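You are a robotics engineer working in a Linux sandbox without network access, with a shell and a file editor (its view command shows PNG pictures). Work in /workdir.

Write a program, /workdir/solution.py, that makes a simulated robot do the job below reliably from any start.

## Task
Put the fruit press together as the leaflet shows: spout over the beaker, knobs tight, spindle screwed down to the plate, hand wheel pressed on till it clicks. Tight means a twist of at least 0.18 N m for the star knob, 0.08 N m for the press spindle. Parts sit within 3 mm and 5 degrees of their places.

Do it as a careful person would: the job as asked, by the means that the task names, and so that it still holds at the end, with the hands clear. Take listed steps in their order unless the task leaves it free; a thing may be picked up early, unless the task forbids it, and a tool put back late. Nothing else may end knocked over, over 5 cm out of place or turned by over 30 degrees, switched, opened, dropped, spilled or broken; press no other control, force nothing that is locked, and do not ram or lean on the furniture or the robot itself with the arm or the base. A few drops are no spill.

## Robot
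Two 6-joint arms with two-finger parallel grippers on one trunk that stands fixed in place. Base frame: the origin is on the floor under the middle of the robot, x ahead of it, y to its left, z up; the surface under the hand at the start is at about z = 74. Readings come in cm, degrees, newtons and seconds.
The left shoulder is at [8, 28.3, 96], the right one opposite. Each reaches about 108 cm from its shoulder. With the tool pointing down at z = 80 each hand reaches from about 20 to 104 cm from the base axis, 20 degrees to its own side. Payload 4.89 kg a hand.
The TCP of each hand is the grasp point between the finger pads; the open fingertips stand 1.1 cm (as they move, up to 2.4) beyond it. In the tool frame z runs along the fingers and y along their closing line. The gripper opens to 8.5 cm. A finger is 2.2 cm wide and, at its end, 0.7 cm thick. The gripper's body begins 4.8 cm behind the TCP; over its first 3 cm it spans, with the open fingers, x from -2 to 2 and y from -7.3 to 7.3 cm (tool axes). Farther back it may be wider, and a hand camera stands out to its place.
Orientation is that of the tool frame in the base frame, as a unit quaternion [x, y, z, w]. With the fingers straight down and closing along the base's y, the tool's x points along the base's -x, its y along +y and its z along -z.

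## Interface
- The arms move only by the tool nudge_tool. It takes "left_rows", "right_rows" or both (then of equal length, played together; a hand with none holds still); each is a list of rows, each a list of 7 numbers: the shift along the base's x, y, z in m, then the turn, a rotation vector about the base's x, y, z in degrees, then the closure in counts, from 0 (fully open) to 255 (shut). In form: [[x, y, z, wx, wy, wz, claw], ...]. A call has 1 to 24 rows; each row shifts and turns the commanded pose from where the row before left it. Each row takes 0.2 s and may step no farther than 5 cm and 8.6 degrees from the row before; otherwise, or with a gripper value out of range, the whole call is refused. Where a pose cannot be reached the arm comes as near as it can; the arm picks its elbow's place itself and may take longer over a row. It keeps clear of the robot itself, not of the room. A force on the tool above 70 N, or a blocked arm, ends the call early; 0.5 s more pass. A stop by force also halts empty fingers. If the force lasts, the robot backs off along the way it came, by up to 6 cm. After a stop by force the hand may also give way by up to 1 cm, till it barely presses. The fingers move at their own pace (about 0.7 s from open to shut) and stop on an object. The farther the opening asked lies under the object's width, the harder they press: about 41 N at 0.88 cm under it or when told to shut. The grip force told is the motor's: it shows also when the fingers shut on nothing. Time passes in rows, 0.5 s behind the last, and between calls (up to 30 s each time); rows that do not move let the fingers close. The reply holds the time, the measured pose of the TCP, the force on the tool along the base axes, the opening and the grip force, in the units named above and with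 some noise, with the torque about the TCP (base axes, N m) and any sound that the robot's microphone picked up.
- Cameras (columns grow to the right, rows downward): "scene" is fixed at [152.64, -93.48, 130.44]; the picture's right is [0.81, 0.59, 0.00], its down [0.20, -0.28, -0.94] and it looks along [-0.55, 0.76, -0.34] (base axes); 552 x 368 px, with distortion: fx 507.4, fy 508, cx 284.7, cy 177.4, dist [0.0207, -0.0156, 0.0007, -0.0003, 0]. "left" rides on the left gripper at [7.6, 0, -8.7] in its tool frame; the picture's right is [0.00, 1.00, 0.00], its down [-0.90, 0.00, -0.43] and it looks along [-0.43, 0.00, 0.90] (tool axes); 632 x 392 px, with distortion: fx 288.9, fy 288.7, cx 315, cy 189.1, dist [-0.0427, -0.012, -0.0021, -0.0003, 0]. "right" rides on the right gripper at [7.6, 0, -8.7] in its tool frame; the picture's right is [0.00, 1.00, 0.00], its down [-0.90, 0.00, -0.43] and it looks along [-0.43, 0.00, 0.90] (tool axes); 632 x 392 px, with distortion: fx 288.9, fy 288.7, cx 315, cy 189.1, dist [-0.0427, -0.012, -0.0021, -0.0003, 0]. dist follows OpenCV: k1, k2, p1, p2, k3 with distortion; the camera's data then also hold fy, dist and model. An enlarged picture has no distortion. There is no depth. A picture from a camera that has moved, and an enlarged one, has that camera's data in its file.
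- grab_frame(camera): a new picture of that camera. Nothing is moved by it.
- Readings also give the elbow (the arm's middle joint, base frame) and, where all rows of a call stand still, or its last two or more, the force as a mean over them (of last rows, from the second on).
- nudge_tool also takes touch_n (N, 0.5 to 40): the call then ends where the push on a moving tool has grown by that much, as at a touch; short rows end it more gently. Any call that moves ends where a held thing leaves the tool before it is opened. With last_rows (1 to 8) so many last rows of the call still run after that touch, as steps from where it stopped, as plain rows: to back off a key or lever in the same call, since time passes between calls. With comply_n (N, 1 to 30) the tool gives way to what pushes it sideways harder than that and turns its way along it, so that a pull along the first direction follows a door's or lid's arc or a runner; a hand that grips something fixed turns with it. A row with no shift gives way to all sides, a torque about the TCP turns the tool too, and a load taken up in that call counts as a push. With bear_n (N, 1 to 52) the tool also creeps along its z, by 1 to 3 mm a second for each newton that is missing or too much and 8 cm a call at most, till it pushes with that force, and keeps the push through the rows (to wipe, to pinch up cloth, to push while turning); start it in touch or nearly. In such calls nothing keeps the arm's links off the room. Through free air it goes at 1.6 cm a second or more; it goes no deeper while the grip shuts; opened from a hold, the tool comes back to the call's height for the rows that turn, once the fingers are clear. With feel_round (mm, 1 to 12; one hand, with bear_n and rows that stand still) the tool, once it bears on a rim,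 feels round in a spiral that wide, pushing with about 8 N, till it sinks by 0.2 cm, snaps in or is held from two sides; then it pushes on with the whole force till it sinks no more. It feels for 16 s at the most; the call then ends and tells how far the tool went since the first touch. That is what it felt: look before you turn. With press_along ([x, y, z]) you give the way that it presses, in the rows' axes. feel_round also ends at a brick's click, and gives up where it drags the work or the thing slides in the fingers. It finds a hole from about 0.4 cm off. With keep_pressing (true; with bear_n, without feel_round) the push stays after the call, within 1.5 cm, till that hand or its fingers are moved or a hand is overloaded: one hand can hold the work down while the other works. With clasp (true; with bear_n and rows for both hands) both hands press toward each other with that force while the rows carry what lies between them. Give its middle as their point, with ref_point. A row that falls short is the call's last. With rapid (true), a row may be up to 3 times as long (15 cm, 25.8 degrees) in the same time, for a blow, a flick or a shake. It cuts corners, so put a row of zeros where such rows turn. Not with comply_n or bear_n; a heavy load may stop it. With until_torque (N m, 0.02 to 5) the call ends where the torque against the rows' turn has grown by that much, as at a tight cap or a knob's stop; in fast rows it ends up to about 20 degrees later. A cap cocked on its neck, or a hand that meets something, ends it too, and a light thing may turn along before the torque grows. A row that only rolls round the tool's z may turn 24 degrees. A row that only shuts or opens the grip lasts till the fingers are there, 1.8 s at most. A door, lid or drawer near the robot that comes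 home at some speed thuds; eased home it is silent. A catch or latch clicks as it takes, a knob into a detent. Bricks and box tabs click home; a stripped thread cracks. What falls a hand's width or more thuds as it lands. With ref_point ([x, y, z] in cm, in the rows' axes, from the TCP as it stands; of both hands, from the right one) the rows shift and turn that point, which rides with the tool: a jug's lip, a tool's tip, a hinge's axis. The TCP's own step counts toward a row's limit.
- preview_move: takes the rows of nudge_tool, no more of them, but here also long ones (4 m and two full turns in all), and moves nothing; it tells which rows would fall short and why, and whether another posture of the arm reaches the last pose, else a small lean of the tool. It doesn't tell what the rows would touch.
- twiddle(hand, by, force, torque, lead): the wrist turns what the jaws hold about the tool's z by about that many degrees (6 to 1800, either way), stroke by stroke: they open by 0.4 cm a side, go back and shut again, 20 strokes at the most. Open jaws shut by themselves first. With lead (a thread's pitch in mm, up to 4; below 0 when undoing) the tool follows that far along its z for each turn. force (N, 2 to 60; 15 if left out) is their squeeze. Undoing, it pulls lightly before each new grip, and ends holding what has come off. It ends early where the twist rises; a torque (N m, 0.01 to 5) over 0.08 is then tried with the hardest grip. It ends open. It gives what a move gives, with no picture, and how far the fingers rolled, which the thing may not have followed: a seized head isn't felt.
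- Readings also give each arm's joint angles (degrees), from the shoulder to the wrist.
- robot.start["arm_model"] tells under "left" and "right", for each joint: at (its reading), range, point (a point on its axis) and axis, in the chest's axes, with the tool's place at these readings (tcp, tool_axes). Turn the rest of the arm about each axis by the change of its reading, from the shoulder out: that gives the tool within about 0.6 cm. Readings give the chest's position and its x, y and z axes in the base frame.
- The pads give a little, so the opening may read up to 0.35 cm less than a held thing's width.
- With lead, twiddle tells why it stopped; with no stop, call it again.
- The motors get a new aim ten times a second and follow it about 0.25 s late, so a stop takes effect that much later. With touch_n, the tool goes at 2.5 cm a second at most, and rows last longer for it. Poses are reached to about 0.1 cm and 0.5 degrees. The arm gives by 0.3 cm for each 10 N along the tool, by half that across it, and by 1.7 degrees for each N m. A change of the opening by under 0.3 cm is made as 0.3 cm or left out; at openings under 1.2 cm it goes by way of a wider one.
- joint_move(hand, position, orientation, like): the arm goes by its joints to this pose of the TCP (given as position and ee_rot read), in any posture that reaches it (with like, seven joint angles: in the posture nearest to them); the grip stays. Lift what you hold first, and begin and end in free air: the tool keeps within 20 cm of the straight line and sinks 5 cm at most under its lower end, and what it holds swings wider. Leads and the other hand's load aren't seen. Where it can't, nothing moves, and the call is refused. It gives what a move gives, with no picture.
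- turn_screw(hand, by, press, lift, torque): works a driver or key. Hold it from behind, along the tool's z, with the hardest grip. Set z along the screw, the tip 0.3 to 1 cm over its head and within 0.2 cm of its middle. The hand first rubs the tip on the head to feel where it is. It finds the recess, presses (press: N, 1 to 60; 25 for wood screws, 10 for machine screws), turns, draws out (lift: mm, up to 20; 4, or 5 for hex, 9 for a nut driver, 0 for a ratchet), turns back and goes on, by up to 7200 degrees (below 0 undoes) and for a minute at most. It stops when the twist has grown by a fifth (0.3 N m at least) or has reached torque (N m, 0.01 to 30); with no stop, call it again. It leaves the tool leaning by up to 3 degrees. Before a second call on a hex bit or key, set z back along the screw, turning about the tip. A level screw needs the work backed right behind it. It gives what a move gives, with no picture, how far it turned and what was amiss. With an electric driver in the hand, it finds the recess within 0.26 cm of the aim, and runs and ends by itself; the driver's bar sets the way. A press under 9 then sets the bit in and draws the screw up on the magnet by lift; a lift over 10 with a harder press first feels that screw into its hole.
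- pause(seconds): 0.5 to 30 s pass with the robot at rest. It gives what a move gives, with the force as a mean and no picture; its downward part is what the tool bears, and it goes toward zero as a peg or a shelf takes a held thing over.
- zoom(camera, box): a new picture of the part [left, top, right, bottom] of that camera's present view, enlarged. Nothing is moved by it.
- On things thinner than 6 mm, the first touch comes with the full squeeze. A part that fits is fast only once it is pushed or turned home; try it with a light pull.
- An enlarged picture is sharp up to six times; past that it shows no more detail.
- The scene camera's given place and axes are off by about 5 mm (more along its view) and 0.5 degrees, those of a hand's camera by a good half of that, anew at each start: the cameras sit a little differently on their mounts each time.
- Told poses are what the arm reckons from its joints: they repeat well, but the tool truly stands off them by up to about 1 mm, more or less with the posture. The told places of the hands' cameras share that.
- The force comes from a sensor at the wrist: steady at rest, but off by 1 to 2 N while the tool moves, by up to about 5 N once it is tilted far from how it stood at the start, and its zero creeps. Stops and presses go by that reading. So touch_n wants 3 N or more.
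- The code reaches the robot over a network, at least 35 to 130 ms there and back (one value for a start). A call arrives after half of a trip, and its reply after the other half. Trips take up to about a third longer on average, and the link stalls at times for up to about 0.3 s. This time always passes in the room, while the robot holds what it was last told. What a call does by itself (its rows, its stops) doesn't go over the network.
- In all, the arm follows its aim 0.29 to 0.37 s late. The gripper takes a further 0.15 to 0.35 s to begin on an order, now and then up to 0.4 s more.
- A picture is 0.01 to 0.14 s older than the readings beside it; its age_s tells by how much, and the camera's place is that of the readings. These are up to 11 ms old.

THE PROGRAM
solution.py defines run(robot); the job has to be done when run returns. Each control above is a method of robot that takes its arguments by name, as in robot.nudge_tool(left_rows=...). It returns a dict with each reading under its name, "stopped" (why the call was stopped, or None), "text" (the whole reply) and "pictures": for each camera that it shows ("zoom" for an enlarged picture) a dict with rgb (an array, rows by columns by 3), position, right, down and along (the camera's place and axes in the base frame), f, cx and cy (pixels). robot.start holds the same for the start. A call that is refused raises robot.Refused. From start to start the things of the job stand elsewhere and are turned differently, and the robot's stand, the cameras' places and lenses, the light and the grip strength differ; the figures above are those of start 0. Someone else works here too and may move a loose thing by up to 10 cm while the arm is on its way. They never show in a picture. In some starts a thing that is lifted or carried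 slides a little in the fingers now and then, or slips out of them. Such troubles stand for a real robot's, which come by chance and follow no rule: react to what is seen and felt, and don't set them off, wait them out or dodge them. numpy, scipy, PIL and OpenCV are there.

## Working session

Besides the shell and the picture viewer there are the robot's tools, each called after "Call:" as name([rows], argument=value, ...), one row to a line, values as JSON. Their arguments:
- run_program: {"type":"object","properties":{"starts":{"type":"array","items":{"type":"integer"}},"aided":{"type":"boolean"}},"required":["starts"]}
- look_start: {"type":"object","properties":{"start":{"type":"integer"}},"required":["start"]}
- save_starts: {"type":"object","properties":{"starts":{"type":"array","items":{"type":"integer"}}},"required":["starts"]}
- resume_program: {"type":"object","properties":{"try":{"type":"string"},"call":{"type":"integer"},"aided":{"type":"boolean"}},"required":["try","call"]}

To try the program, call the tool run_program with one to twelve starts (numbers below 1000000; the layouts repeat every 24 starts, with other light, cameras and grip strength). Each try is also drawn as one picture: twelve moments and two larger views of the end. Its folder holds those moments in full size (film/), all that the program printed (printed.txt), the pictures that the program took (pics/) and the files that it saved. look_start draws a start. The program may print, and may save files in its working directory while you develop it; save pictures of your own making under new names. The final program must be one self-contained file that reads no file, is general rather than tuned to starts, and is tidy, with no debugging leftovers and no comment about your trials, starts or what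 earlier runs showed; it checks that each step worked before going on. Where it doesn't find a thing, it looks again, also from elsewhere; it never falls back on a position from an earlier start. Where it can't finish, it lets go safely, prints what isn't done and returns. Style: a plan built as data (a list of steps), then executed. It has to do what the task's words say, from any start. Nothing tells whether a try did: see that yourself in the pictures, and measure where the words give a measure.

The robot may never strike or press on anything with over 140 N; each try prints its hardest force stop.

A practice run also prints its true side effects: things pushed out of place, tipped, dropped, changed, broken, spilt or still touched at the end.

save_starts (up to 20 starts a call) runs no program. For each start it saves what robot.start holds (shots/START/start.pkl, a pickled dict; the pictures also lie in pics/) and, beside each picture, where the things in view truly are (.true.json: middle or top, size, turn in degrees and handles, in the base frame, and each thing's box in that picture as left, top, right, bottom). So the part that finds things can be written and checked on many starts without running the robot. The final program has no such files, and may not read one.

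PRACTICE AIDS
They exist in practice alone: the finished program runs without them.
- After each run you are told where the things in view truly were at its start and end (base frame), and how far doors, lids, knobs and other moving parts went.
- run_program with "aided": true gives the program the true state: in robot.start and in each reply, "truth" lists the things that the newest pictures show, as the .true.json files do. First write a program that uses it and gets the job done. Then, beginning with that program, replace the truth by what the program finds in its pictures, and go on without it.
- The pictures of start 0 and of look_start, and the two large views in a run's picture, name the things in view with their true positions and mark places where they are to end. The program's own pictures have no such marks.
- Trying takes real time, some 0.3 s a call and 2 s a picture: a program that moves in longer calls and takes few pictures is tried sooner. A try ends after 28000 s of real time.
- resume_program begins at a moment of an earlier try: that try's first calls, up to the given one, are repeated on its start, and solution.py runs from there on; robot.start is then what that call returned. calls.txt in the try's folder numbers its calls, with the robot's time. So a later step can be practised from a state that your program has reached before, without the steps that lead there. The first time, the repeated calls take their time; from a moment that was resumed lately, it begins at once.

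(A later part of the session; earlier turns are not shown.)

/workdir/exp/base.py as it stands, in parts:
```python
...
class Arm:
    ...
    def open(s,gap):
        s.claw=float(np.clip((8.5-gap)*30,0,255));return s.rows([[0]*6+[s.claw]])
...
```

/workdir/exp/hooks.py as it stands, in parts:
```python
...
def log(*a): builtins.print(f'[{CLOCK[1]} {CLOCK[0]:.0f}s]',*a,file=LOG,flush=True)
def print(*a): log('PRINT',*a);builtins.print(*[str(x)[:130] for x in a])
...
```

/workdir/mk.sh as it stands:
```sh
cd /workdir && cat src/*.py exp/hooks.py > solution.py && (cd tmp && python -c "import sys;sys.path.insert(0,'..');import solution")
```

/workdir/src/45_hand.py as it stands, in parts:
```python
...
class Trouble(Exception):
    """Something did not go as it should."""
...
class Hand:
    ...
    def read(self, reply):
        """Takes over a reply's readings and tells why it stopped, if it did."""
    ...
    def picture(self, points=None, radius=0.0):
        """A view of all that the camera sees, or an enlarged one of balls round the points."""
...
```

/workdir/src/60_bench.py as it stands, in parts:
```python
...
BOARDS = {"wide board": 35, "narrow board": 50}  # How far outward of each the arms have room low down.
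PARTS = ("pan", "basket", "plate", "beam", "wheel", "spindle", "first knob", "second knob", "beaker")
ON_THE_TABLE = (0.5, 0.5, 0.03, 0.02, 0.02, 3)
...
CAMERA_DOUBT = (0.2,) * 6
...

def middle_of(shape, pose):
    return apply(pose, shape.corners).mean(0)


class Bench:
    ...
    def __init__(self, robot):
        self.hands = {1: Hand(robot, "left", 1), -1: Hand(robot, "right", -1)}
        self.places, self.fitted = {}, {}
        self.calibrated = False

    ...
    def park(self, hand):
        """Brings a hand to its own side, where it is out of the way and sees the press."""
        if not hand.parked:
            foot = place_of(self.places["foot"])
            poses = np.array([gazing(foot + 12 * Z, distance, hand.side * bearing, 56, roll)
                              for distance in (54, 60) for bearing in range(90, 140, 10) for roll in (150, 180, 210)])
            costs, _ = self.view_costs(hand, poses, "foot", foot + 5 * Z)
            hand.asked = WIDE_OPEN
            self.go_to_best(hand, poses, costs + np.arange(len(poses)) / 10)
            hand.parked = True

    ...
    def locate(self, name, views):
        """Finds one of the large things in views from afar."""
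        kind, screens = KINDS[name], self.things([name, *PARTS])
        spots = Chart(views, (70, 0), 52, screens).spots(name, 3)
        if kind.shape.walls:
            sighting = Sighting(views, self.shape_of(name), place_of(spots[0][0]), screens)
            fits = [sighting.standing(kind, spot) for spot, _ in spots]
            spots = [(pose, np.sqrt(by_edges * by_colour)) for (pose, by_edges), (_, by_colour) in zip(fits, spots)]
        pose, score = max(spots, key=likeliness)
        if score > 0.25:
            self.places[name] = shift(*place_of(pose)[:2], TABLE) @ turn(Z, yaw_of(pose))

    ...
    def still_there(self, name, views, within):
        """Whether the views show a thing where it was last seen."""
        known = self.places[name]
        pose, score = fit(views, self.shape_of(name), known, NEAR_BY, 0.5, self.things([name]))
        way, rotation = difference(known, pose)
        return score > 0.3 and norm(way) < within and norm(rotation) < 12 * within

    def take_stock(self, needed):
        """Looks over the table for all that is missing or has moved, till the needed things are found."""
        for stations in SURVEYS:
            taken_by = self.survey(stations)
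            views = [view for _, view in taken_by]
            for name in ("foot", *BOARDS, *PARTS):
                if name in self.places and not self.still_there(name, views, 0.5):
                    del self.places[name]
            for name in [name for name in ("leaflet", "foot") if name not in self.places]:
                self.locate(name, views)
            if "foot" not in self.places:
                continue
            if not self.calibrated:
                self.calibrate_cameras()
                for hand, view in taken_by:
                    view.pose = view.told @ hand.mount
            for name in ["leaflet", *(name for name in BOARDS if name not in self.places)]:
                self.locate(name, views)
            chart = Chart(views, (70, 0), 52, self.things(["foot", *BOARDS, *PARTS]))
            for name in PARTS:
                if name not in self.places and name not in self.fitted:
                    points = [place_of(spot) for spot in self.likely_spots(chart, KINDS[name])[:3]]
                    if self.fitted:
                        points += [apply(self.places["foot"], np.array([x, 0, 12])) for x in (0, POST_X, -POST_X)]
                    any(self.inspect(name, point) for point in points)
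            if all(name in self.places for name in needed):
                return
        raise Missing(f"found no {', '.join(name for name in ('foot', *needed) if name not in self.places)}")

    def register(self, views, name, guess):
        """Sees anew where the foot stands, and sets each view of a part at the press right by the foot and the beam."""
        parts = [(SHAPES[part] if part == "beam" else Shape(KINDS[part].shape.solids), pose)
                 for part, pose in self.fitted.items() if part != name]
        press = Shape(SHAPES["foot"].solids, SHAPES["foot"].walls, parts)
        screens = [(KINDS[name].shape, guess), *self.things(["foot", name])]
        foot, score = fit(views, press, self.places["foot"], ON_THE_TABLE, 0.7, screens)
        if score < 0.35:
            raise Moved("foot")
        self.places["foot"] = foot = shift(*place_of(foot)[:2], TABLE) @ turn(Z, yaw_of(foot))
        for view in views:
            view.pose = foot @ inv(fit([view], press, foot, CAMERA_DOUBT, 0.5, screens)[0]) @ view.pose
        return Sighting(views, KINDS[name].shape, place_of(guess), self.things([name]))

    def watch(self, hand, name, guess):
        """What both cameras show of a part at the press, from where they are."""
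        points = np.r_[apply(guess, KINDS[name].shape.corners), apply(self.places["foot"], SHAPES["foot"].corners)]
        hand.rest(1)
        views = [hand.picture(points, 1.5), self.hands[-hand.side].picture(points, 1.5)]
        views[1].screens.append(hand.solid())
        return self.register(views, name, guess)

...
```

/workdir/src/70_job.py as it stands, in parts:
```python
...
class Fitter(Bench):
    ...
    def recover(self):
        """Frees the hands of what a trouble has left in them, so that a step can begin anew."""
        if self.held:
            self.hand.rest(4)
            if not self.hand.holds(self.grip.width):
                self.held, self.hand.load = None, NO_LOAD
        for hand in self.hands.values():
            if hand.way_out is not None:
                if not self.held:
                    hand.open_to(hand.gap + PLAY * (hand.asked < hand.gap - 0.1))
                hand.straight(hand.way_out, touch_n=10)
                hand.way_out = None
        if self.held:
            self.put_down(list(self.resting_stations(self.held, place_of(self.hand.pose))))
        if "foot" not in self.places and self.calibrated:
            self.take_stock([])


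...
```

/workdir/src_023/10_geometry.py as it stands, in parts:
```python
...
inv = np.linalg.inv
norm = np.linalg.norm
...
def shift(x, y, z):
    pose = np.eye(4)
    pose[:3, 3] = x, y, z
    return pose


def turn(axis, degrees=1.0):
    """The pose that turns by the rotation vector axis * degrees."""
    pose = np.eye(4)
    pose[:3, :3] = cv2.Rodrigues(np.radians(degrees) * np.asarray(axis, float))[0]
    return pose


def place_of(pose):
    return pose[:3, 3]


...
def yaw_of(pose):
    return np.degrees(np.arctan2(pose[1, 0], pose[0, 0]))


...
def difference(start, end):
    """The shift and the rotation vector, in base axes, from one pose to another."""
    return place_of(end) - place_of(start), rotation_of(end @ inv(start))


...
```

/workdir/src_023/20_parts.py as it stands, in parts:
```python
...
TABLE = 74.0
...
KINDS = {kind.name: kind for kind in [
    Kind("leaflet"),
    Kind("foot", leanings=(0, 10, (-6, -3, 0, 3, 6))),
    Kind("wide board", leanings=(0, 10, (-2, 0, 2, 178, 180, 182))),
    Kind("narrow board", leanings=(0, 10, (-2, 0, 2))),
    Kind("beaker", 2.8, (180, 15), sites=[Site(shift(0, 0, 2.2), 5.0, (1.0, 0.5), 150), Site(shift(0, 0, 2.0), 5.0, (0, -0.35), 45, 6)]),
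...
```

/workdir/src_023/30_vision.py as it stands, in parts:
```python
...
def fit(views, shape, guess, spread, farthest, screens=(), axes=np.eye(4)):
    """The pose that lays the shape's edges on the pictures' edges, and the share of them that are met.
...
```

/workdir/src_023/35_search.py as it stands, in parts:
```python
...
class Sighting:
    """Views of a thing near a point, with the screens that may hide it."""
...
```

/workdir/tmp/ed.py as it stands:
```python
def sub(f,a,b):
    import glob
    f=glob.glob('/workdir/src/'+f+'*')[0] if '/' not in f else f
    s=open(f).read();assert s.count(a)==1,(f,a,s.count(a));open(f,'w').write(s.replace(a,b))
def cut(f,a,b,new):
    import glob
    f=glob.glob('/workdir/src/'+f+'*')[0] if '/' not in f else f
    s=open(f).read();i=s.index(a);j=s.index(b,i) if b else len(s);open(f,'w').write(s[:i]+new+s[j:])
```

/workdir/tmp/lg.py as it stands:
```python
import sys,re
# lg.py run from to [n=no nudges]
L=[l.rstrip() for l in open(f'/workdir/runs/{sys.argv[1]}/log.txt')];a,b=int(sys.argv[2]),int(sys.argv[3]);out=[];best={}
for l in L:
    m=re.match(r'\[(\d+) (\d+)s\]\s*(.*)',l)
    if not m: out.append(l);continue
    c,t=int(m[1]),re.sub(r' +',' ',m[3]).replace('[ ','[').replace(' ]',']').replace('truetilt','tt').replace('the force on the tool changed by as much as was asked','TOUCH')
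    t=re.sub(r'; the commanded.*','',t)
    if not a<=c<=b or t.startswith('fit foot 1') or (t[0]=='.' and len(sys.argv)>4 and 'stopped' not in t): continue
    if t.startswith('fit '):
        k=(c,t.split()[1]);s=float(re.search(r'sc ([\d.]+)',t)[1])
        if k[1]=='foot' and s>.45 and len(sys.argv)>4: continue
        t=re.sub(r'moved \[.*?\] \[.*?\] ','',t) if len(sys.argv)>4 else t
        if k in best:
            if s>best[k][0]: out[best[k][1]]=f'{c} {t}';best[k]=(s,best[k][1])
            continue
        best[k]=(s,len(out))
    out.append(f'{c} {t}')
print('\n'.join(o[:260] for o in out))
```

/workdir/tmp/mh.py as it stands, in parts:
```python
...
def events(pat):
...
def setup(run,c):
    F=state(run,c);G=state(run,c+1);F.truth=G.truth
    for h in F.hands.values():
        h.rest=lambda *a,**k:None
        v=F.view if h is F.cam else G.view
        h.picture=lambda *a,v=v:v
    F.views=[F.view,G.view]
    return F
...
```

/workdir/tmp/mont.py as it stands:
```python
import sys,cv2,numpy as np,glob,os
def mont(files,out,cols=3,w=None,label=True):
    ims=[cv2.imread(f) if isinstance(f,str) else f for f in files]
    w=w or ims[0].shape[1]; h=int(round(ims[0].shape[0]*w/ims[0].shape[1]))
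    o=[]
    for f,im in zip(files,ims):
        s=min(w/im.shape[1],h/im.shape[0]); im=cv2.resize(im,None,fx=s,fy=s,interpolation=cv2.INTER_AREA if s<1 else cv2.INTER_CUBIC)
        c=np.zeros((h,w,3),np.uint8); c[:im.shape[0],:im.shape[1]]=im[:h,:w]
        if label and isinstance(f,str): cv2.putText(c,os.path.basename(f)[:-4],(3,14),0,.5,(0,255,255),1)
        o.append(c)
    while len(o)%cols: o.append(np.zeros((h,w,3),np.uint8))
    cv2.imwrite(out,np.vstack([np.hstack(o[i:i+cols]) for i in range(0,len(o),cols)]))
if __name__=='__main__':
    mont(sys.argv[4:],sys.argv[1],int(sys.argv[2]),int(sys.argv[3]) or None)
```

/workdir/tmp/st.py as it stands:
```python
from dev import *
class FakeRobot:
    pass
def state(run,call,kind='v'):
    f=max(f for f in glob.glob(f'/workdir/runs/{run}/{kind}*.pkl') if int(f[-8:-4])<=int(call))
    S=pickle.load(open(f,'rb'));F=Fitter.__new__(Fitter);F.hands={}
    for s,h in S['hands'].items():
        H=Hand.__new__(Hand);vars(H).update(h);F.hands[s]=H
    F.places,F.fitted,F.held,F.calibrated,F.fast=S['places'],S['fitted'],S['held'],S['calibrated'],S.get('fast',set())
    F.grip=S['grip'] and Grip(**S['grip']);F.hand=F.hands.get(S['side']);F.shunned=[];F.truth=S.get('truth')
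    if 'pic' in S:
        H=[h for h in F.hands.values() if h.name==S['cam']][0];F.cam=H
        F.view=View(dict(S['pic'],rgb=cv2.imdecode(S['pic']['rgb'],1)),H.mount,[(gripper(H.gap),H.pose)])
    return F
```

```bash
cd /workdir/tmp && grep -h "calibrate" ../runs/024*/log.txt | cut -c1-150; grep "^\[260\|^\[248\|^\[236\|^\[223" ../runs/024_start8/log.txt | grep "fit foot" | cut -c1-170; python - <<'E'
import re,glob,numpy as np
for f in sorted(glob.glob('/workdir/runs/02[34]*/log.txt')):
    R=[(float(m[1]),np.linalg.norm([float(a) for a in m[2].split()])) for m in re.finditer(r'fit foot 1 sc ([\d.]+) moved \[(.*?)\]',open(f).read())]
    if R: R=np.array(R);print(f.split('/')[3],'min sc',np.sort(R[:,0])[:4],'moved med %.2f max %.2f'%(np.median(R[:,1]),R[:,1].max()))
E
```

```text
[44 70s] calibrate [-0.11 -0.12  0.41] [-0.01 -0.06  0.1 ] ERR [-0.08  0.02 -0.04] truetilt 0 dyaw 0.1 0.71
[62 100s] calibrate [0.06 0.16 0.12] [-0.13  0.06 -0.03] ERR [0.17 0.04 0.  ] truetilt 0 dyaw -0.1 0.69
[47 78s] calibrate [ 0.15 -0.31  0.03] [-0.23  0.37  0.11] ERR [ 0.   -0.18 -0.03] truetilt 0 dyaw 0.1 0.66
[65 111s] calibrate [-0.04 -0.   -0.2 ] [-0.04  0.11 -0.08] ERR [-0.16  0.01  0.02] truetilt 0 dyaw -0.2 0.71
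[43 66s] calibrate [-0.18  0.22  0.19] [-0.03 -0.08 -0.13] ERR [ 0.01  0.02 -0.02] truetilt 0 dyaw -0.0 0.68
[61 94s] calibrate [ 0.13 -0.02 -0.45] [-0.31  0.    0.05] ERR [-0.07  0.2   0.06] truetilt 0 dyaw -0.0 0.71
[46 76s] calibrate [-0.12  0.15 -0.77] [0.17 0.43 0.03] ERR [ 0.09  0.07 -0.01] truetilt 0 dyaw 0.0 0.73
[64 104s] calibrate [ 0.22 -0.03  0.21] [-0.18 -0.2  -0.09] ERR [-0.02  0.08  0.02] truetilt 0 dyaw -0.1 0.74
[44 67s] calibrate [0.25 0.05 0.02] [0.05 0.2  0.2 ] ERR [ 0.02 -0.   -0.05] truetilt 0 dyaw 0.3 0.72
[62 98s] calibrate [ 0.2  -0.06  0.1 ] [-0.08 -0.22  0.19] ERR [ 0.09 -0.22  0.08] truetilt 0 dyaw 0.2 0.71
[47 78s] calibrate [0.03 0.2  0.25] [-0.28 -0.14 -0.22] ERR [ 0.04 -0.13  0.  ] truetilt 0 dyaw -0.2 0.69
[65 107s] calibrate [-0.3   0.15  0.2 ] [ 0.12 -0.15 -0.18] ERR [-0.23 -0.07  0.03] truetilt 0 dyaw -0.2 0.7
[47 74s] calibrate [ 0.1   0.04 -0.46] [ 0.1   0.09 -0.3 ] ERR [ 0.03 -0.14  0.  ] truetilt 0 dyaw 0.1 0.67
[64 103s] calibrate [-0.37 -0.04 -0.46] [-0.14 -0.18  0.19] ERR [-0.13  0.04  0.04] truetilt 0 dyaw -0.1 0.71
[47 77s] calibrate [-0.26 -0.16 -0.51] [-0.15 -0.02 -0.24] ERR [-0.01 -0.03 -0.02] truetilt 0 dyaw 0.4 0.69
[65 110s] calibrate [ 0.26 -0.05  0.26] [-0.15 -0.2  -0.16] ERR [0.19 0.2  0.02] truetilt 0 dyaw 0.4 0.69
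[223 375s]   fit foot 2 sc 0.51 moved [-0.01 -0.02  0.01] [-0.   -0.    0.05] ERR [0.12 0.09 0.01] truetilt 0 dyaw 1.3
[223 375s]   fit foot 1 sc 0.61 moved [-0.15 -0.11 -0.01] [ 0.22 -0.02 -0.29] ERR [-0.03 -0.08 -0.01] truetilt 0 dyaw 1.0
[223 375s]   fit foot 1 sc 0.63 moved [0.06 0.14 0.07] [-0.02 -0.17 -0.15] ERR [0.16 0.22 0.08] truetilt 0 dyaw 1.2
[236 396s]   fit foot 2 sc 0.65 moved [ 0.11  0.28 -0.01] [ 0.   -0.   -0.71] ERR [ 0.24  0.32 -0.01] truetilt 0 dyaw 0.6
[236 396s]   fit foot 1 sc 0.75 moved [-0.23 -0.39 -0.15] [ 0.01  0.02 -0.05] ERR [ 0.01 -0.07 -0.16] truetilt 0 dyaw 0.6
[236 396s]   fit foot 1 sc 0.74 moved [ 0.03 -0.02  0.  ] [-0.01 -0.12 -0.07] ERR [0.25 0.3  0.01] truetilt 0 dyaw 0.6
[248 410s]   fit foot 2 sc 0.57 moved [-0.01 -0.02 -0.  ] [ 0.   -0.   -0.01] ERR [ 0.23  0.29 -0.  ] truetilt 0 dyaw 0.6
[248 410s]   fit foot 1 sc 0.81 moved [-0.25 -0.36 -0.13] [-0.02 -0.05 -0.09] ERR [-0.02 -0.08 -0.12] truetilt 0 dyaw 0.5
[248 410s]   fit foot 1 sc 0.72 moved [ 0.04 -0.    0.01] [ 0.01 -0.07 -0.1 ] ERR [0.26 0.28 0.01] truetilt 0 dyaw 0.5
[260 427s]   fit foot 2 sc 0.32 moved [ 0.04 -0.25  0.03] [-0.  -0.  -0.3] ERR [0.27 0.03 0.03] truetilt 0 dyaw 0.3
023_start0 min sc [0.53 0.55 0.56 0.57] moved med 0.10 max 0.28
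023_start10 min sc [0.59 0.62 0.62 0.63] moved med 0.09 max 0.21
023_start11 min sc [0.59 0.6  0.6  0.65] moved med 0.10 max 0.25
023_start17 min sc [0.39 0.45 0.54 0.54] moved med 0.21 max 0.51
023_start2 min sc [0.43 0.44 0.55 0.56] moved med 0.11 max 0.32
023_start21 min sc [0.56 0.58 0.59 0.59] moved med 0.18 max 0.38
023_start4 min sc [0.51 0.55 0.57 0.57] moved med 0.14 max 0.31
024_start1 min sc [0.51 0.52 0.55 0.56] moved med 0.13 max 0.36
024_start12 min sc [0.52 0.53 0.54 0.54] moved med 0.13 max 0.29
024_start15 min sc [0.57 0.57 0.58 0.59] moved med 0.15 max 0.37
024_start3 min sc [0.47 0.61 0.62 0.63] moved med 0.10 max 0.17
024_start5 min sc [0.58 0.59 0.61 0.61] moved med 0.09 max 0.22
024_start6 min sc [0.45 0.5  0.5  0.52] moved med 0.14 max 0.31
024_start7 min sc [0.5  0.54 0.55 0.55] moved med 0.15 max 0.37
024_start8 min sc [0.59 0.6  0.61 0.63] moved med 0.18 max 0.48
```

```bash
cd /workdir/tmp && python - <<'E'
from ed import *
cut('60','''        foot, score = fit(views, press, self.places["foot"], ON_THE_TABLE''','''        return Sighting(views, KINDS[name].shape, place_of(guess)''','''        foot, _ = fit(views, press, self.places["foot"], ON_THE_TABLE, 0.7, screens)
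        poses, scores = zip(*(fit([view], press, foot, CAMERA_DOUBT, 0.5, screens) for view in views))
        if np.mean(scores) < 0.42:
            self.foot_lost = True
            self.locate("foot", [hand.picture() for hand in self.hands.values()])
            raise Trouble("the foot is not where it was seen")
        self.places["foot"] = on_table(np.mean(poses, axis=0))
        for view, pose in zip(views, poses):
            view.pose = self.places["foot"] @ inv(pose) @ view.pose
''')
sub('60','self.places[name] = shift(*place_of(pose)[:2], TABLE) @ turn(Z, yaw_of(pose))','self.places[name] = on_table(pose)')
sub('60','''def middle_of(shape, pose):''','''def on_table(pose):
    return shift(*place_of(pose)[:2], TABLE) @ turn(Z, yaw_of(pose))


def middle_of(shape, pose):''')
sub('60','self.calibrated = False','self.calibrated = self.foot_lost = False')
sub('60','''            if "foot" not in self.places:
                continue
''','''            self.foot_lost = "foot" not in self.places
            if self.foot_lost:
                continue
''')
sub('60','        if not hand.parked:\n','        if not hand.parked and "foot" in self.places:\n')
sub('70','if "foot" not in self.places and self.calibrated:','if self.foot_lost and self.calibrated:')
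E
grep -n "PRINT\|thud" ../runs/024_start{1,15}/log.txt | cut -c1-250; cat mh.py; cat dev.py
```

```text
../runs/024_start1/log.txt:252:[205 356s] PRINT fit the plate: the left hand did not arrive (stopped in row 1 (left hand): the held thing left the tool; the commanded pose is now the measured one)
../runs/024_start1/log.txt:335:[269 458s]   . l 13  [64.95 20.36 95.13] g 0.0 20 F [-0.2  0.3  0.5] M [-0.03 -0.03 -0.02] q 96.5 -80.5 heard: thud stopped in row 5 (left hand): the held thing left the tool; the commanded pose is now the measured one
../runs/024_start1/log.txt:336:[269 458s] PRINT fit the beam: the left hand did not arrive (stopped in row 5 (left hand): the held thing left the tool; the commanded pose is now the measured one)
../runs/024_start1/log.txt:869:[682 1103s] PRINT The fruit press is put together.
../runs/024_start15/log.txt:777:[589 938s] PRINT fit the wheel: the wheel left the fingers
../runs/024_start15/log.txt:860:[658 1050s] PRINT The fruit press is put together.
from st import *
import st,dev,re
from multiprocessing import Pool
MID={'foot':(0,-3.3,8.2),'beaker':(0,0,1.7),'pan':(0,-1.6,1.35),'basket':(0,0,3.5),'plate':(0,0,1.6),'beam':(0,0,.7),'knob':(0,0,1.05),'spindle':(0,0,4.05),'wheel':(0,0,1.4)}
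def events(pat):
    ev=[]
    for d in sorted(glob.glob('/workdir/runs/'+pat)):
        cs={int(f[-8:-4]):f for f in glob.glob(d+'/v*.pkl')};last=-99
        for c in sorted(cs):
            if c+1 in cs:
                a,b=(pickle.load(open(cs[k],'rb')) for k in (c,c+1))
                if a['held'] and a['cam']!=b['cam']:
                    if c-last>12: ev.append((os.path.basename(d),a['held'],[]))
                    ev[-1][2].append(c);last=c
    return ev
def setup(run,c):
    F=state(run,c);G=state(run,c+1);F.truth=G.truth
    for h in F.hands.values():
        h.rest=lambda *a,**k:None
        v=F.view if h is F.cam else G.view
        h.picture=lambda *a,v=v:v
    F.views=[F.view,G.view]
    return F
def one(e):
    run,name,cs=e;grip=None;out=[]
    for c in cs[:2]:
        F=setup(run,c);n=KINDS[name].name
        if grip: F.grip=grip
        try: p=F.measure_hold()
        except Trouble as t: out.append(np.full(6,np.nan));continue
        grip=F.grip;ft=F.truth['foot'][0]
        mine=apply(p,np.array(MID[n]));t=min(F.truth[n],key=lambda t:norm(mine-t['centre']))
        fo=F.places['foot'];dy=wrap(yaw_of(fo)-ft['yaw']);fy=ft['yaw']+np.clip(dy,-.5,.5)*(ft['yaw']%90!=0)*.6
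        FT=shift(*ft['centre'])@turn(Z,fy)@shift(*-np.array(MID['foot']))
        err=apply(inv(fo),mine)-apply(inv(FT),np.array(t['centre']))
        out.append(np.r_[err,tilt_of(p)-min(t['tilt'],180-t['tilt']),wrap(yaw_of(inv(fo)@p)-t['yaw']+fy,180) if n in('pan','beam') else 0,0])
    return out
def evaluate(tag,pat='0[12][15]_*',only=None,verbose=False):
    ev=[e for e in events(pat) if not only or KINDS[e[1]].name in only]
    R=Pool(2).map(one,ev);by={}
    for e,r in zip(ev,R):
        by.setdefault(KINDS[e[1]].name,[]).append([r[0],r[-1]])
        if verbose: print(e[0],e[1],e[2][:2],*[x[:5].round(2) for x in r])
    print(tag)
    for n,v in by.items():
        v=np.array(v);l=norm(v[:,1,:2],axis=1);f=lambda x:'%.2f/%.2f'%(np.sqrt(np.nanmean(x**2)),np.nanmax(abs(x)))
        print(f'  {n:8}',len(v),'nan',int(np.isnan(l).sum()),'lat',f(l),'z',f(v[:,1,2]),'mz %.2f'%np.nanmean(v[:,1,2]),'tilt',f(v[:,:,3]),'yaw',f(v[:,1,4]))
if __name__=='__main__': evaluate('now',only=sys.argv[1:],verbose=len(sys.argv)>1)
import glob,pickle,sys,time,json,os
sys.path.insert(0,'/workdir/tmp')
from mont import mont
exec(''.join(open(f).read() for f in sorted(glob.glob('/workdir/src/*.py'))))
np.set_printoptions(precision=3,suppress=True,linewidth=200)
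NAMES={'foot':'fruit press foot','beaker':'juice beaker','pan':'juice pan','basket':'press basket','plate':'pressing plate','beam':'cross beam','knob':'star knob','spindle':'press spindle','wheel':'hand wheel'}
def draw(view,items,sc=1,im=None):
    im=cv2.resize(np.clip(view.rgb,0,255).astype(np.uint8)[...,::-1],None,fx=sc,fy=sc,interpolation=cv2.INTER_CUBIC).copy()
    for shape,pose in items:
        t=Trace(view,shape,pose,0.1,[i for i in items if i[1] is not pose])
        px,_=view.project(apply(pose,t.points));h=t.hits(pose)
        for p,k in zip(px,h):
            cv2.circle(im,tuple(int(v) for v in np.round(((p+.5)*sc-.5)*16)),20,(0,255,0) if k>.5 else (255,0,255),-1,cv2.LINE_AA,4)
    return im
def desc(p): return f"{place_of(p)} yaw {yaw_of(p):.2f} tilt {tilt_of(p):.2f}"
def dims(shape,obs,reach=0.15):
    """obs: list of (view,pose). per wall: dr, dlow, dhigh"""
    for i,w in enumerate(shape.walls):
        A=[];b=[];W=[]
        for v,pose in obs:
            t=Trace(v,shape,pose,reach);m=t.walls==w
            if not m.any(): continue
            e0=t.errors(pose);P=t.points.copy()
            near=np.argmin(norm(P[:,None,:2]-w.points[None,:,:2],axis=2),1)
            t.points=P+0.01*w.normals[near];dr=(t.errors(pose)-e0)/0.01
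            t.points=P+0.01*Z;dz=(t.errors(pose)-e0)/0.01
            top=P[:,2]>(w.low+w.high)/2
            A.append(np.c_[dr,dz*~top,dz*top][m]);b.append(e0[m]);W.append(t.strength[m])
        if not A: continue
        A=np.concatenate(A);b=np.concatenate(b);W=np.concatenate(W);x=np.zeros(3)
        for s in [.1,.06,.04,.03,.03]:
            ww=np.sqrt(W)/(1+((b+A@x)/s)**2);H=(A*ww[:,None]).T@(A*ww[:,None])+.02*np.eye(3);x=-np.linalg.solve(H,(A*ww[:,None]).T@(b*ww))
        print('   wall',i,'n',len(b),'dr %.3f low %.3f high %.3f'%(x[0],w.low+x[1],w.high+x[2]),'sd',0.03*np.sqrt(np.diag(inv(H))),'med',np.median(abs(b+A@x)).round(3))
def load(s):
    d=pickle.load(open(f'/workdir/data/{s}.pkl','rb'))
    for x in d['shots']:
        x['pic']['rgb']=cv2.imdecode(x['pic']['rgb'],1)
        x['view']=View(x['pic'],np.eye(4),[(gripper(x['gap']),x['T'])] if 'T' in x else [])
    return d
def rect(v,pose,xs,ys,sc,g=5):
    gx,gy=np.meshgrid(np.arange(xs[0],xs[1],1/sc),np.arange(ys[1],ys[0],-1/sc))
    P=apply(pose,np.stack([gx,gy,0*gx],-1));px=v.project(P)[0];im=(np.clip(v.sample(px),0,255)*v.shows(px,0)[...,None]).astype(np.uint8)[...,::-1].copy()
    for x in range(int(np.ceil(xs[0]/g))*g,int(xs[1]),g):
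        for y in range(int(np.ceil(ys[0]/g))*g,int(ys[1]),g):
            c=(int((x-xs[0])*sc),int((ys[1]-y)*sc));cv2.drawMarker(im,c,(0,255,0),0,7)
            if g>=10: cv2.putText(im,f'{x},{y}',c,0,.3,(0,255,255),1)
    return im
def grid(ims,cols,w=None,out='/workdir/tmp/m.png'):
    if w: ims=[cv2.resize(i,(w,int(w*ims[0].shape[0]/ims[0].shape[1])),interpolation=cv2.INTER_AREA) for i in ims]
    ims=ims+[0*ims[0]]*(-len(ims)%cols);cv2.imwrite(out,np.vstack([np.hstack(ims[i:i+cols]) for i in range(0,len(ims),cols)]))
STARTS=sorted(int(os.path.basename(f)[:-4]) for f in glob.glob('/workdir/data/[0-9]*.pkl'))
KIND={v:k for k,v in NAMES.items()};KIND.update({'fruit press leaflet':'leaflet','press beam board':'wide board','press basket board':'narrow board'})
def true_things(d):
    out=[]
    for t in d['truth']:
        n=KIND[t['name']];out.append((n,shift(*t['centre'][:2],t['foot_top_z'][0])@turn(Z,t['yaw'])@shift(0,{'foot':3.3,'pan':1.6}.get(n,0),0),t))
    return out
KINDS['knob']=KINDS['first knob']
```

```bash
cd /workdir/tmp && sed -i "s/pat='0\[12\]\[15\]_\*'/pat='02[34]_*'/" mh.py && time python mh.py && cat > fm.py <<'E'
from mh import *
rng=np.random.default_rng(0)
def one2(e):
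    run,name,cs=e;F=setup(run,cs[0]);true=F.places['foot'];a=rng.uniform(0,6.3);d=rng.uniform(1,8)
    F.places['foot']=shift(d*np.cos(a),d*np.sin(a),0)@true
    try: F.watch(F.hand,name,F.hand.pose@inv(F.grip.pose));r='pass'
    except Trouble: r='lost'
    return name,round(d,1),r,round(norm(place_of(F.places['foot'])-place_of(true)),1)
R=Pool(2).map(one2,events('024_*')[::2])
for r in R: print(*r,end=' | ')
E
time python fm.py
```

```text
now
  beaker   15 nan 0 lat 0.07/0.14 z 0.14/0.49 mz 0.02 tilt 0.64/1.78 yaw 0.00/0.00
  pan      15 nan 0 lat 0.07/0.13 z 0.05/0.09 mz -0.03 tilt 0.53/0.95 yaw 0.64/1.23
  basket   15 nan 0 lat 0.11/0.23 z 0.08/0.14 mz -0.07 tilt 0.46/0.89 yaw 0.00/0.00
  plate    15 nan 0 lat 0.09/0.18 z 0.07/0.20 mz 0.02 tilt 1.22/1.99 yaw 0.00/0.00
  beam     15 nan 0 lat 0.08/0.15 z 0.06/0.11 mz 0.04 tilt 1.46/4.86 yaw 0.32/0.72
  knob     29 nan 0 lat 0.11/0.38 z 0.08/0.20 mz -0.02 tilt 1.42/5.74 yaw 0.00/0.00
  spindle  14 nan 0 lat 0.12/0.22 z 0.05/0.10 mz 0.02 tilt 0.94/2.37 yaw 0.00/0.00
  wheel    13 nan 0 lat 0.10/0.19 z 0.06/0.10 mz -0.03 tilt 0.38/0.79 yaw 0.00/0.00
beaker 2.9 lost 0.1 | basket 1.1 lost 0.1 | beam 7.4 lost 37.5 | second knob 6.1 lost 0.1 | wheel 7.5 lost 2.6 | pan 2.9 lost 0.2 | plate 1.1 lost 0.2 | first knob 7.4 lost 0.1 | spindle 6.1 lost 3.2 | beaker 7.5 lost 0.1 | basket 1.0 pass 0.5 | beam 1.2 lost 2.7 | second knob 2.2 lost 2.0 | wheel 4.8 lost 2.0 | pan 4.0 lost 0.1 | plate 1.0 pass 0.1 | first knob 1.2 lost 2.0 | spindle 2.2 pass 2.5 | beaker 4.8 lost 0.2 | basket 4.0 lost 0.0 | beam 1.9 lost 0.7 | second knob 5.5 lost 0.1 | wheel 3.7 lost 0.0 | pan 7.9 lost 0.3 | plate 5.6 lost 0.1 | first knob 1.9 lost 0.2 | spindle 5.5 lost 0.1 | beaker 3.7 lost 0.2 | basket 7.9 lost 0.3 | beam 5.6 lost 0.1 | second knob 3.7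 lost 0.2 | wheel 6.1 lost 3.7 | pan 3.2 lost 0.2 | plate 7.2 lost 0.1 | first knob 3.5 lost 0.3 | 
real	2m16.310s
user	4m17.909s
sys	0m1.056s

real	1m22.317s
user	2m21.999s
sys	0m0.735s
```

```bash
cd /workdir/tmp && grep -n "fit wide board 8" ../runs/023_start10/log.txt ../runs/024_start{1,15}/log.txt | cut -c1-90 | awk -F'[][]' '{print $1,$2}' | cut -d: -f1,3 | uniq; cat > fl.py <<'E'
from st import *
rng=np.random.default_rng(0)
for run,c in eval(sys.argv[1]):
    cs=sorted(int(f[-8:-4]) for f in glob.glob(f'/workdir/runs/{run}/v*.pkl'));cs=[k for k in cs if k<=c][-8:]
    views=[state(run,k).view for k in cs];F=state(run,c);true=F.places['foot']
    out=[]
    for d in (0,.7,1.5,2,3):
        a=rng.uniform(0,6.3);F.places['foot']=shift(d*np.cos(a),d*np.sin(a),0)@true;out.append(F.still_there('foot',views,.5))
    del F.places['foot'];F.locate('foot',views)
    print(run,c,list(F.fitted)[-1:],out,difference(true,F.places['foot']) if 'foot' in F.places else None)
E
```

```text
../runs/023_start10/log.txt: 65 109s
../runs/023_start10/log.txt: 931 1572s
../runs/024_start1/log.txt: 62 100s
../runs/024_start1/log.txt: 228 388s
../runs/024_start1/log.txt: 292 491s
../runs/024_start15/log.txt: 61 94s
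../runs/024_start15/log.txt: 611 966s
```

```bash
cd /workdir/tmp && python fl.py "[('023_start10',931),('024_start1',228),('024_start1',292),('024_start15',611),('023_start4',223)]"; python lg.py 024_start15 580 592 | cut -c1-170; python lg.py 024_start15 611 658 n | cut -c1-150 | grep -v "^[0-9]* fit"
```

```text
580 fit foot 2 sc 0.54 moved [-0.01 0.16 0.] [0. 0. -0.1] ERR [-0.11 0.25 0.] tt 0 dyaw -0.1
580 fit spindle 2 sc 0.69 moved [0.06 0.28 0.05] [0.04 -0.72 0.] ERR [-0.07 0.27 0.05] tt 0
581 ===== fit the wheel real 1685 cpu 104
581 recover
581 fetch wheel
581 pick wheel cost 1.9 side 1 pitch 15 w 2.56 gc 0.0
583 . r 16 [82.17 -37.48 114.13] g 8.51 0 F [3.1 4. 0.9] M [-0.42 0.32 0.38] q 19.7 -90.2
585 . l 21 [82.43 31.52 83.24] g 3.96 0 F [0.4 1. 0.] M [-0.14 0.03 -0.02] q 84.3 2.0
586 fit wheel 1 sc 0.77 moved [-0.05 -0.04 -0.02] [-0.03 0.25 -0.27] ERR [-0.1 0. -0.02] tt 0
587 . l 6 {'touch_n': 4} [83.76 31.53 78.43] g 3.96 0 F [0.1 0.2 0.7] M [0.01 0.01 0.02] q 82.4 2.0
588 . l 1 [83.75 31.54 78.59] g 2.57 36 F [-0.4 0.4 4.3] M [-0.05 0. 0.] q 82.4 2.0
589 . l 4 {'touch_n': 12} [83.78 31.59 82.11] g 0.36 2 F [0.2 -0.4 -0.9] M [0.05 -0.03 -0.01] q 81.8 1.9 stopped in row 4 (left hand): the held thing left the tool
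589 PRINT fit the wheel: the wheel left the fingers
590 ===== fit the wheel real 1712 cpu 104
590 recover
591 . l 4 [83.78 31.6 82.1] g 0.0 28 F [0.7 -0.2 -1.] M [0.03 0.05 -0.01] q 81.8 1.9
592 . l 1 [83.78 31.6 82.1] g 0.0 28 F [0.3 -0.2 -1.1] M [0.02 -0.01 -0.02] q 81.8 1.9
611 inspect wheel
611 look_round wheel
619 settle wheel sc 0.78 [84.18 31.59 74.79] y12.9 t0.2 ERR [-0.02 -0.01 -0.01] tt 0
619 pick wheel cost 2.0 side 1 pitch 15 w 2.56 gc 0.0
626 carry
631 hold wheel t0.2 ERR [0. 0.02 -0.03] tt 0 foot ERR [-0.1 0.12 0.] tt 0 dyaw 0.1
633 lower
636 hold wheel t0.1 ERR [0. -0.05 -0.05] tt 0 foot ERR [-0.1 0.11 0.] tt 0 dyaw 0.1
638 . l 11 {'touch_n': 4} [79.1 -3.69 98.22] g 2.61 37 F [0.7 -0.1 0.] M [0.07 0.03 0.01] q 53.4 8.1 stopped in row 11 (left hand): TOUCH
638 dab -0.01 [-0.03 -0.02 -0.01]
638 let_go
640 check
644 ===== press the wheel on till it clicks real 1848 cpu 117
644 recover
644 come_at wheel
652 . r 10 {'touch_n': 4} [79.49 -3.64 99.62] g 0.0 22 F [0.3 0.1 1.3] M [0.01 0. 0.03] q 39.5 3.9 stopped in row 8 (right hand): TOUCH
656 ===== take the hands clear real 1900 cpu 118
656 recover
658 PRINT The fruit press is put together.
658 END real 1906 cpu 118Traceback (most recent call last):
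  File "/workdir/tmp/fl.py", line 5, in <module>
    views=[state(run,k).view for k in cs];F=state(run,c);true=F.places['foot']
                                                              ~~~~~~~~^^^^^^^^
KeyError: 'foot'
```

```bash
cd /workdir/tmp && sed -i "s/F=state(run,c);true/F=state(run,c+8);true/" fl.py && python fl.py "[('023_start10',931),('024_start1',228),('024_start1',292),('024_start15',611),('023_start4',223)]"; cd .. && sh mk.sh; grep -n "=====\|PRINT\|tighten" runs/021_start14/log.txt | cut -c1-200 | tail -12
```

```text
023_start10 931 ['spindle'] [np.True_, np.False_, False, False, np.True_] (array([0., 0., 0.]), array([ 0.,  0., -0.]))
024_start1 228 ['basket'] [np.True_, np.False_, np.True_, np.True_, False] (array([0.088, 0.015, 0.   ]), array([0.   , 0.   , 0.371]))
024_start1 292 ['plate'] [np.True_, np.False_, np.True_, False, False] (array([0.087, 0.046, 0.   ]), array([ 0.   ,  0.   , -0.134]))
024_start15 611 ['spindle'] [np.True_, np.False_, False, False, False] (array([-0.024,  0.019,  0.   ]), array([0.  , 0.  , 0.39]))
023_start4 223 ['basket'] [np.True_, np.False_, np.True_, np.True_, np.True_] (array([ 0.018, -0.006,  0.   ]), array([0.   , 0.   , 0.236]))
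642:[542 875s] ===== fit the spindle real 1717 cpu 134
665:[574 923s] PRINT fit the spindle: the spindle cannot be gripped as it lies
666:[575 954s] ===== fit the spindle real 1831 cpu 168
689:[607 1001s] PRINT fit the spindle: the spindle cannot be gripped as it lies
690:[608 1031s] ===== fit the spindle real 1937 cpu 202
713:[640 1078s] PRINT fit the spindle: the spindle cannot be gripped as it lies
714:[641 1110s] ===== fit the spindle real 2051 cpu 240
745:[680 1174s] PRINT fit the spindle: the fingers missed the spindle
746:[681 1175s] ===== fit the spindle real 2124 cpu 249
771:[715 1224s] PRINT fit the spindle: the spindle cannot be gripped as it lies
772:[716 1254s] ===== take the hands clear real 2231 cpu 282
775:[718 1259s] PRINT Not done: fit the spindle; screw the spindle tight; fit the wheel; press the wheel on till it clicks
```

```bash
cd /workdir/tmp && python - <<'E'
import re,glob,numpy as np
by={};b8={}
for f in sorted(glob.glob('/workdir/runs/02[34]*/log.txt')):
    t=open(f).read()
    for m in re.finditer(r'fit ([a-z ]+) 1 sc ([\d.]+)',t): by.setdefault(m[1],[]).append(float(m[2]))
    for m in re.finditer(r'fit ([a-z ]+) 8 sc ([\d.]+)',t): b8.setdefault(m[1],[]).append(float(m[2]))
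for k,v in by.items(): print(k,len(v),np.sort(v)[:5],'| 8:',np.sort(b8.get(k,[]))[:4])
from ed import *
sub('60','''            for name in ("foot", *BOARDS, *PARTS):
                if name in self.places and not self.still_there(name, views, 0.5):
                    del self.places[name]
''','''            for name in ("foot", *BOARDS, *PARTS):
                if name in self.places and (name == "foot" and self.foot_lost or not self.still_there(name, views, 0.5)):
                    del self.places[name]
''')
E
```

```text
beaker 16 [0.09 0.68 0.71 0.71 0.72] | 8: []
foot 862 [0.39 0.43 0.44 0.45 0.45] | 8: [0.15 0.15 0.19 0.2 ]
pan 15 [0.67 0.67 0.71 0.72 0.73] | 8: [0.6  0.61 0.61 0.62]
basket 15 [0.67 0.67 0.68 0.69 0.69] | 8: [0.72 0.72 0.72 0.73]
plate 17 [0.76 0.76 0.77 0.78 0.78] | 8: [0.78 0.8  0.8  0.82]
beam 16 [0.7  0.7  0.72 0.73 0.74] | 8: [0.68 0.76 0.76 0.78]
knob 30 [0.64 0.75 0.77 0.78 0.79] | 8: [0.73 0.74 0.74 0.76]
spindle 14 [0.52 0.52 0.54 0.58 0.59] | 8: [0.53 0.62 0.63 0.63]
wheel 27 [0.7  0.72 0.75 0.77 0.77] | 8: [0.64 0.65 0.65 0.65]
```

```bash
cd /workdir/tmp && python -c "
from ed import *
sub('60','return score > 0.3 and norm(way)','return score > 0.4 and norm(way)')" && cd .. && sh mk.sh && df -h /workdir | tail -1 && du -sh runs
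```

```text
/dev/vda        252G  5.2G   76G   7% /
3.5G	runs
```

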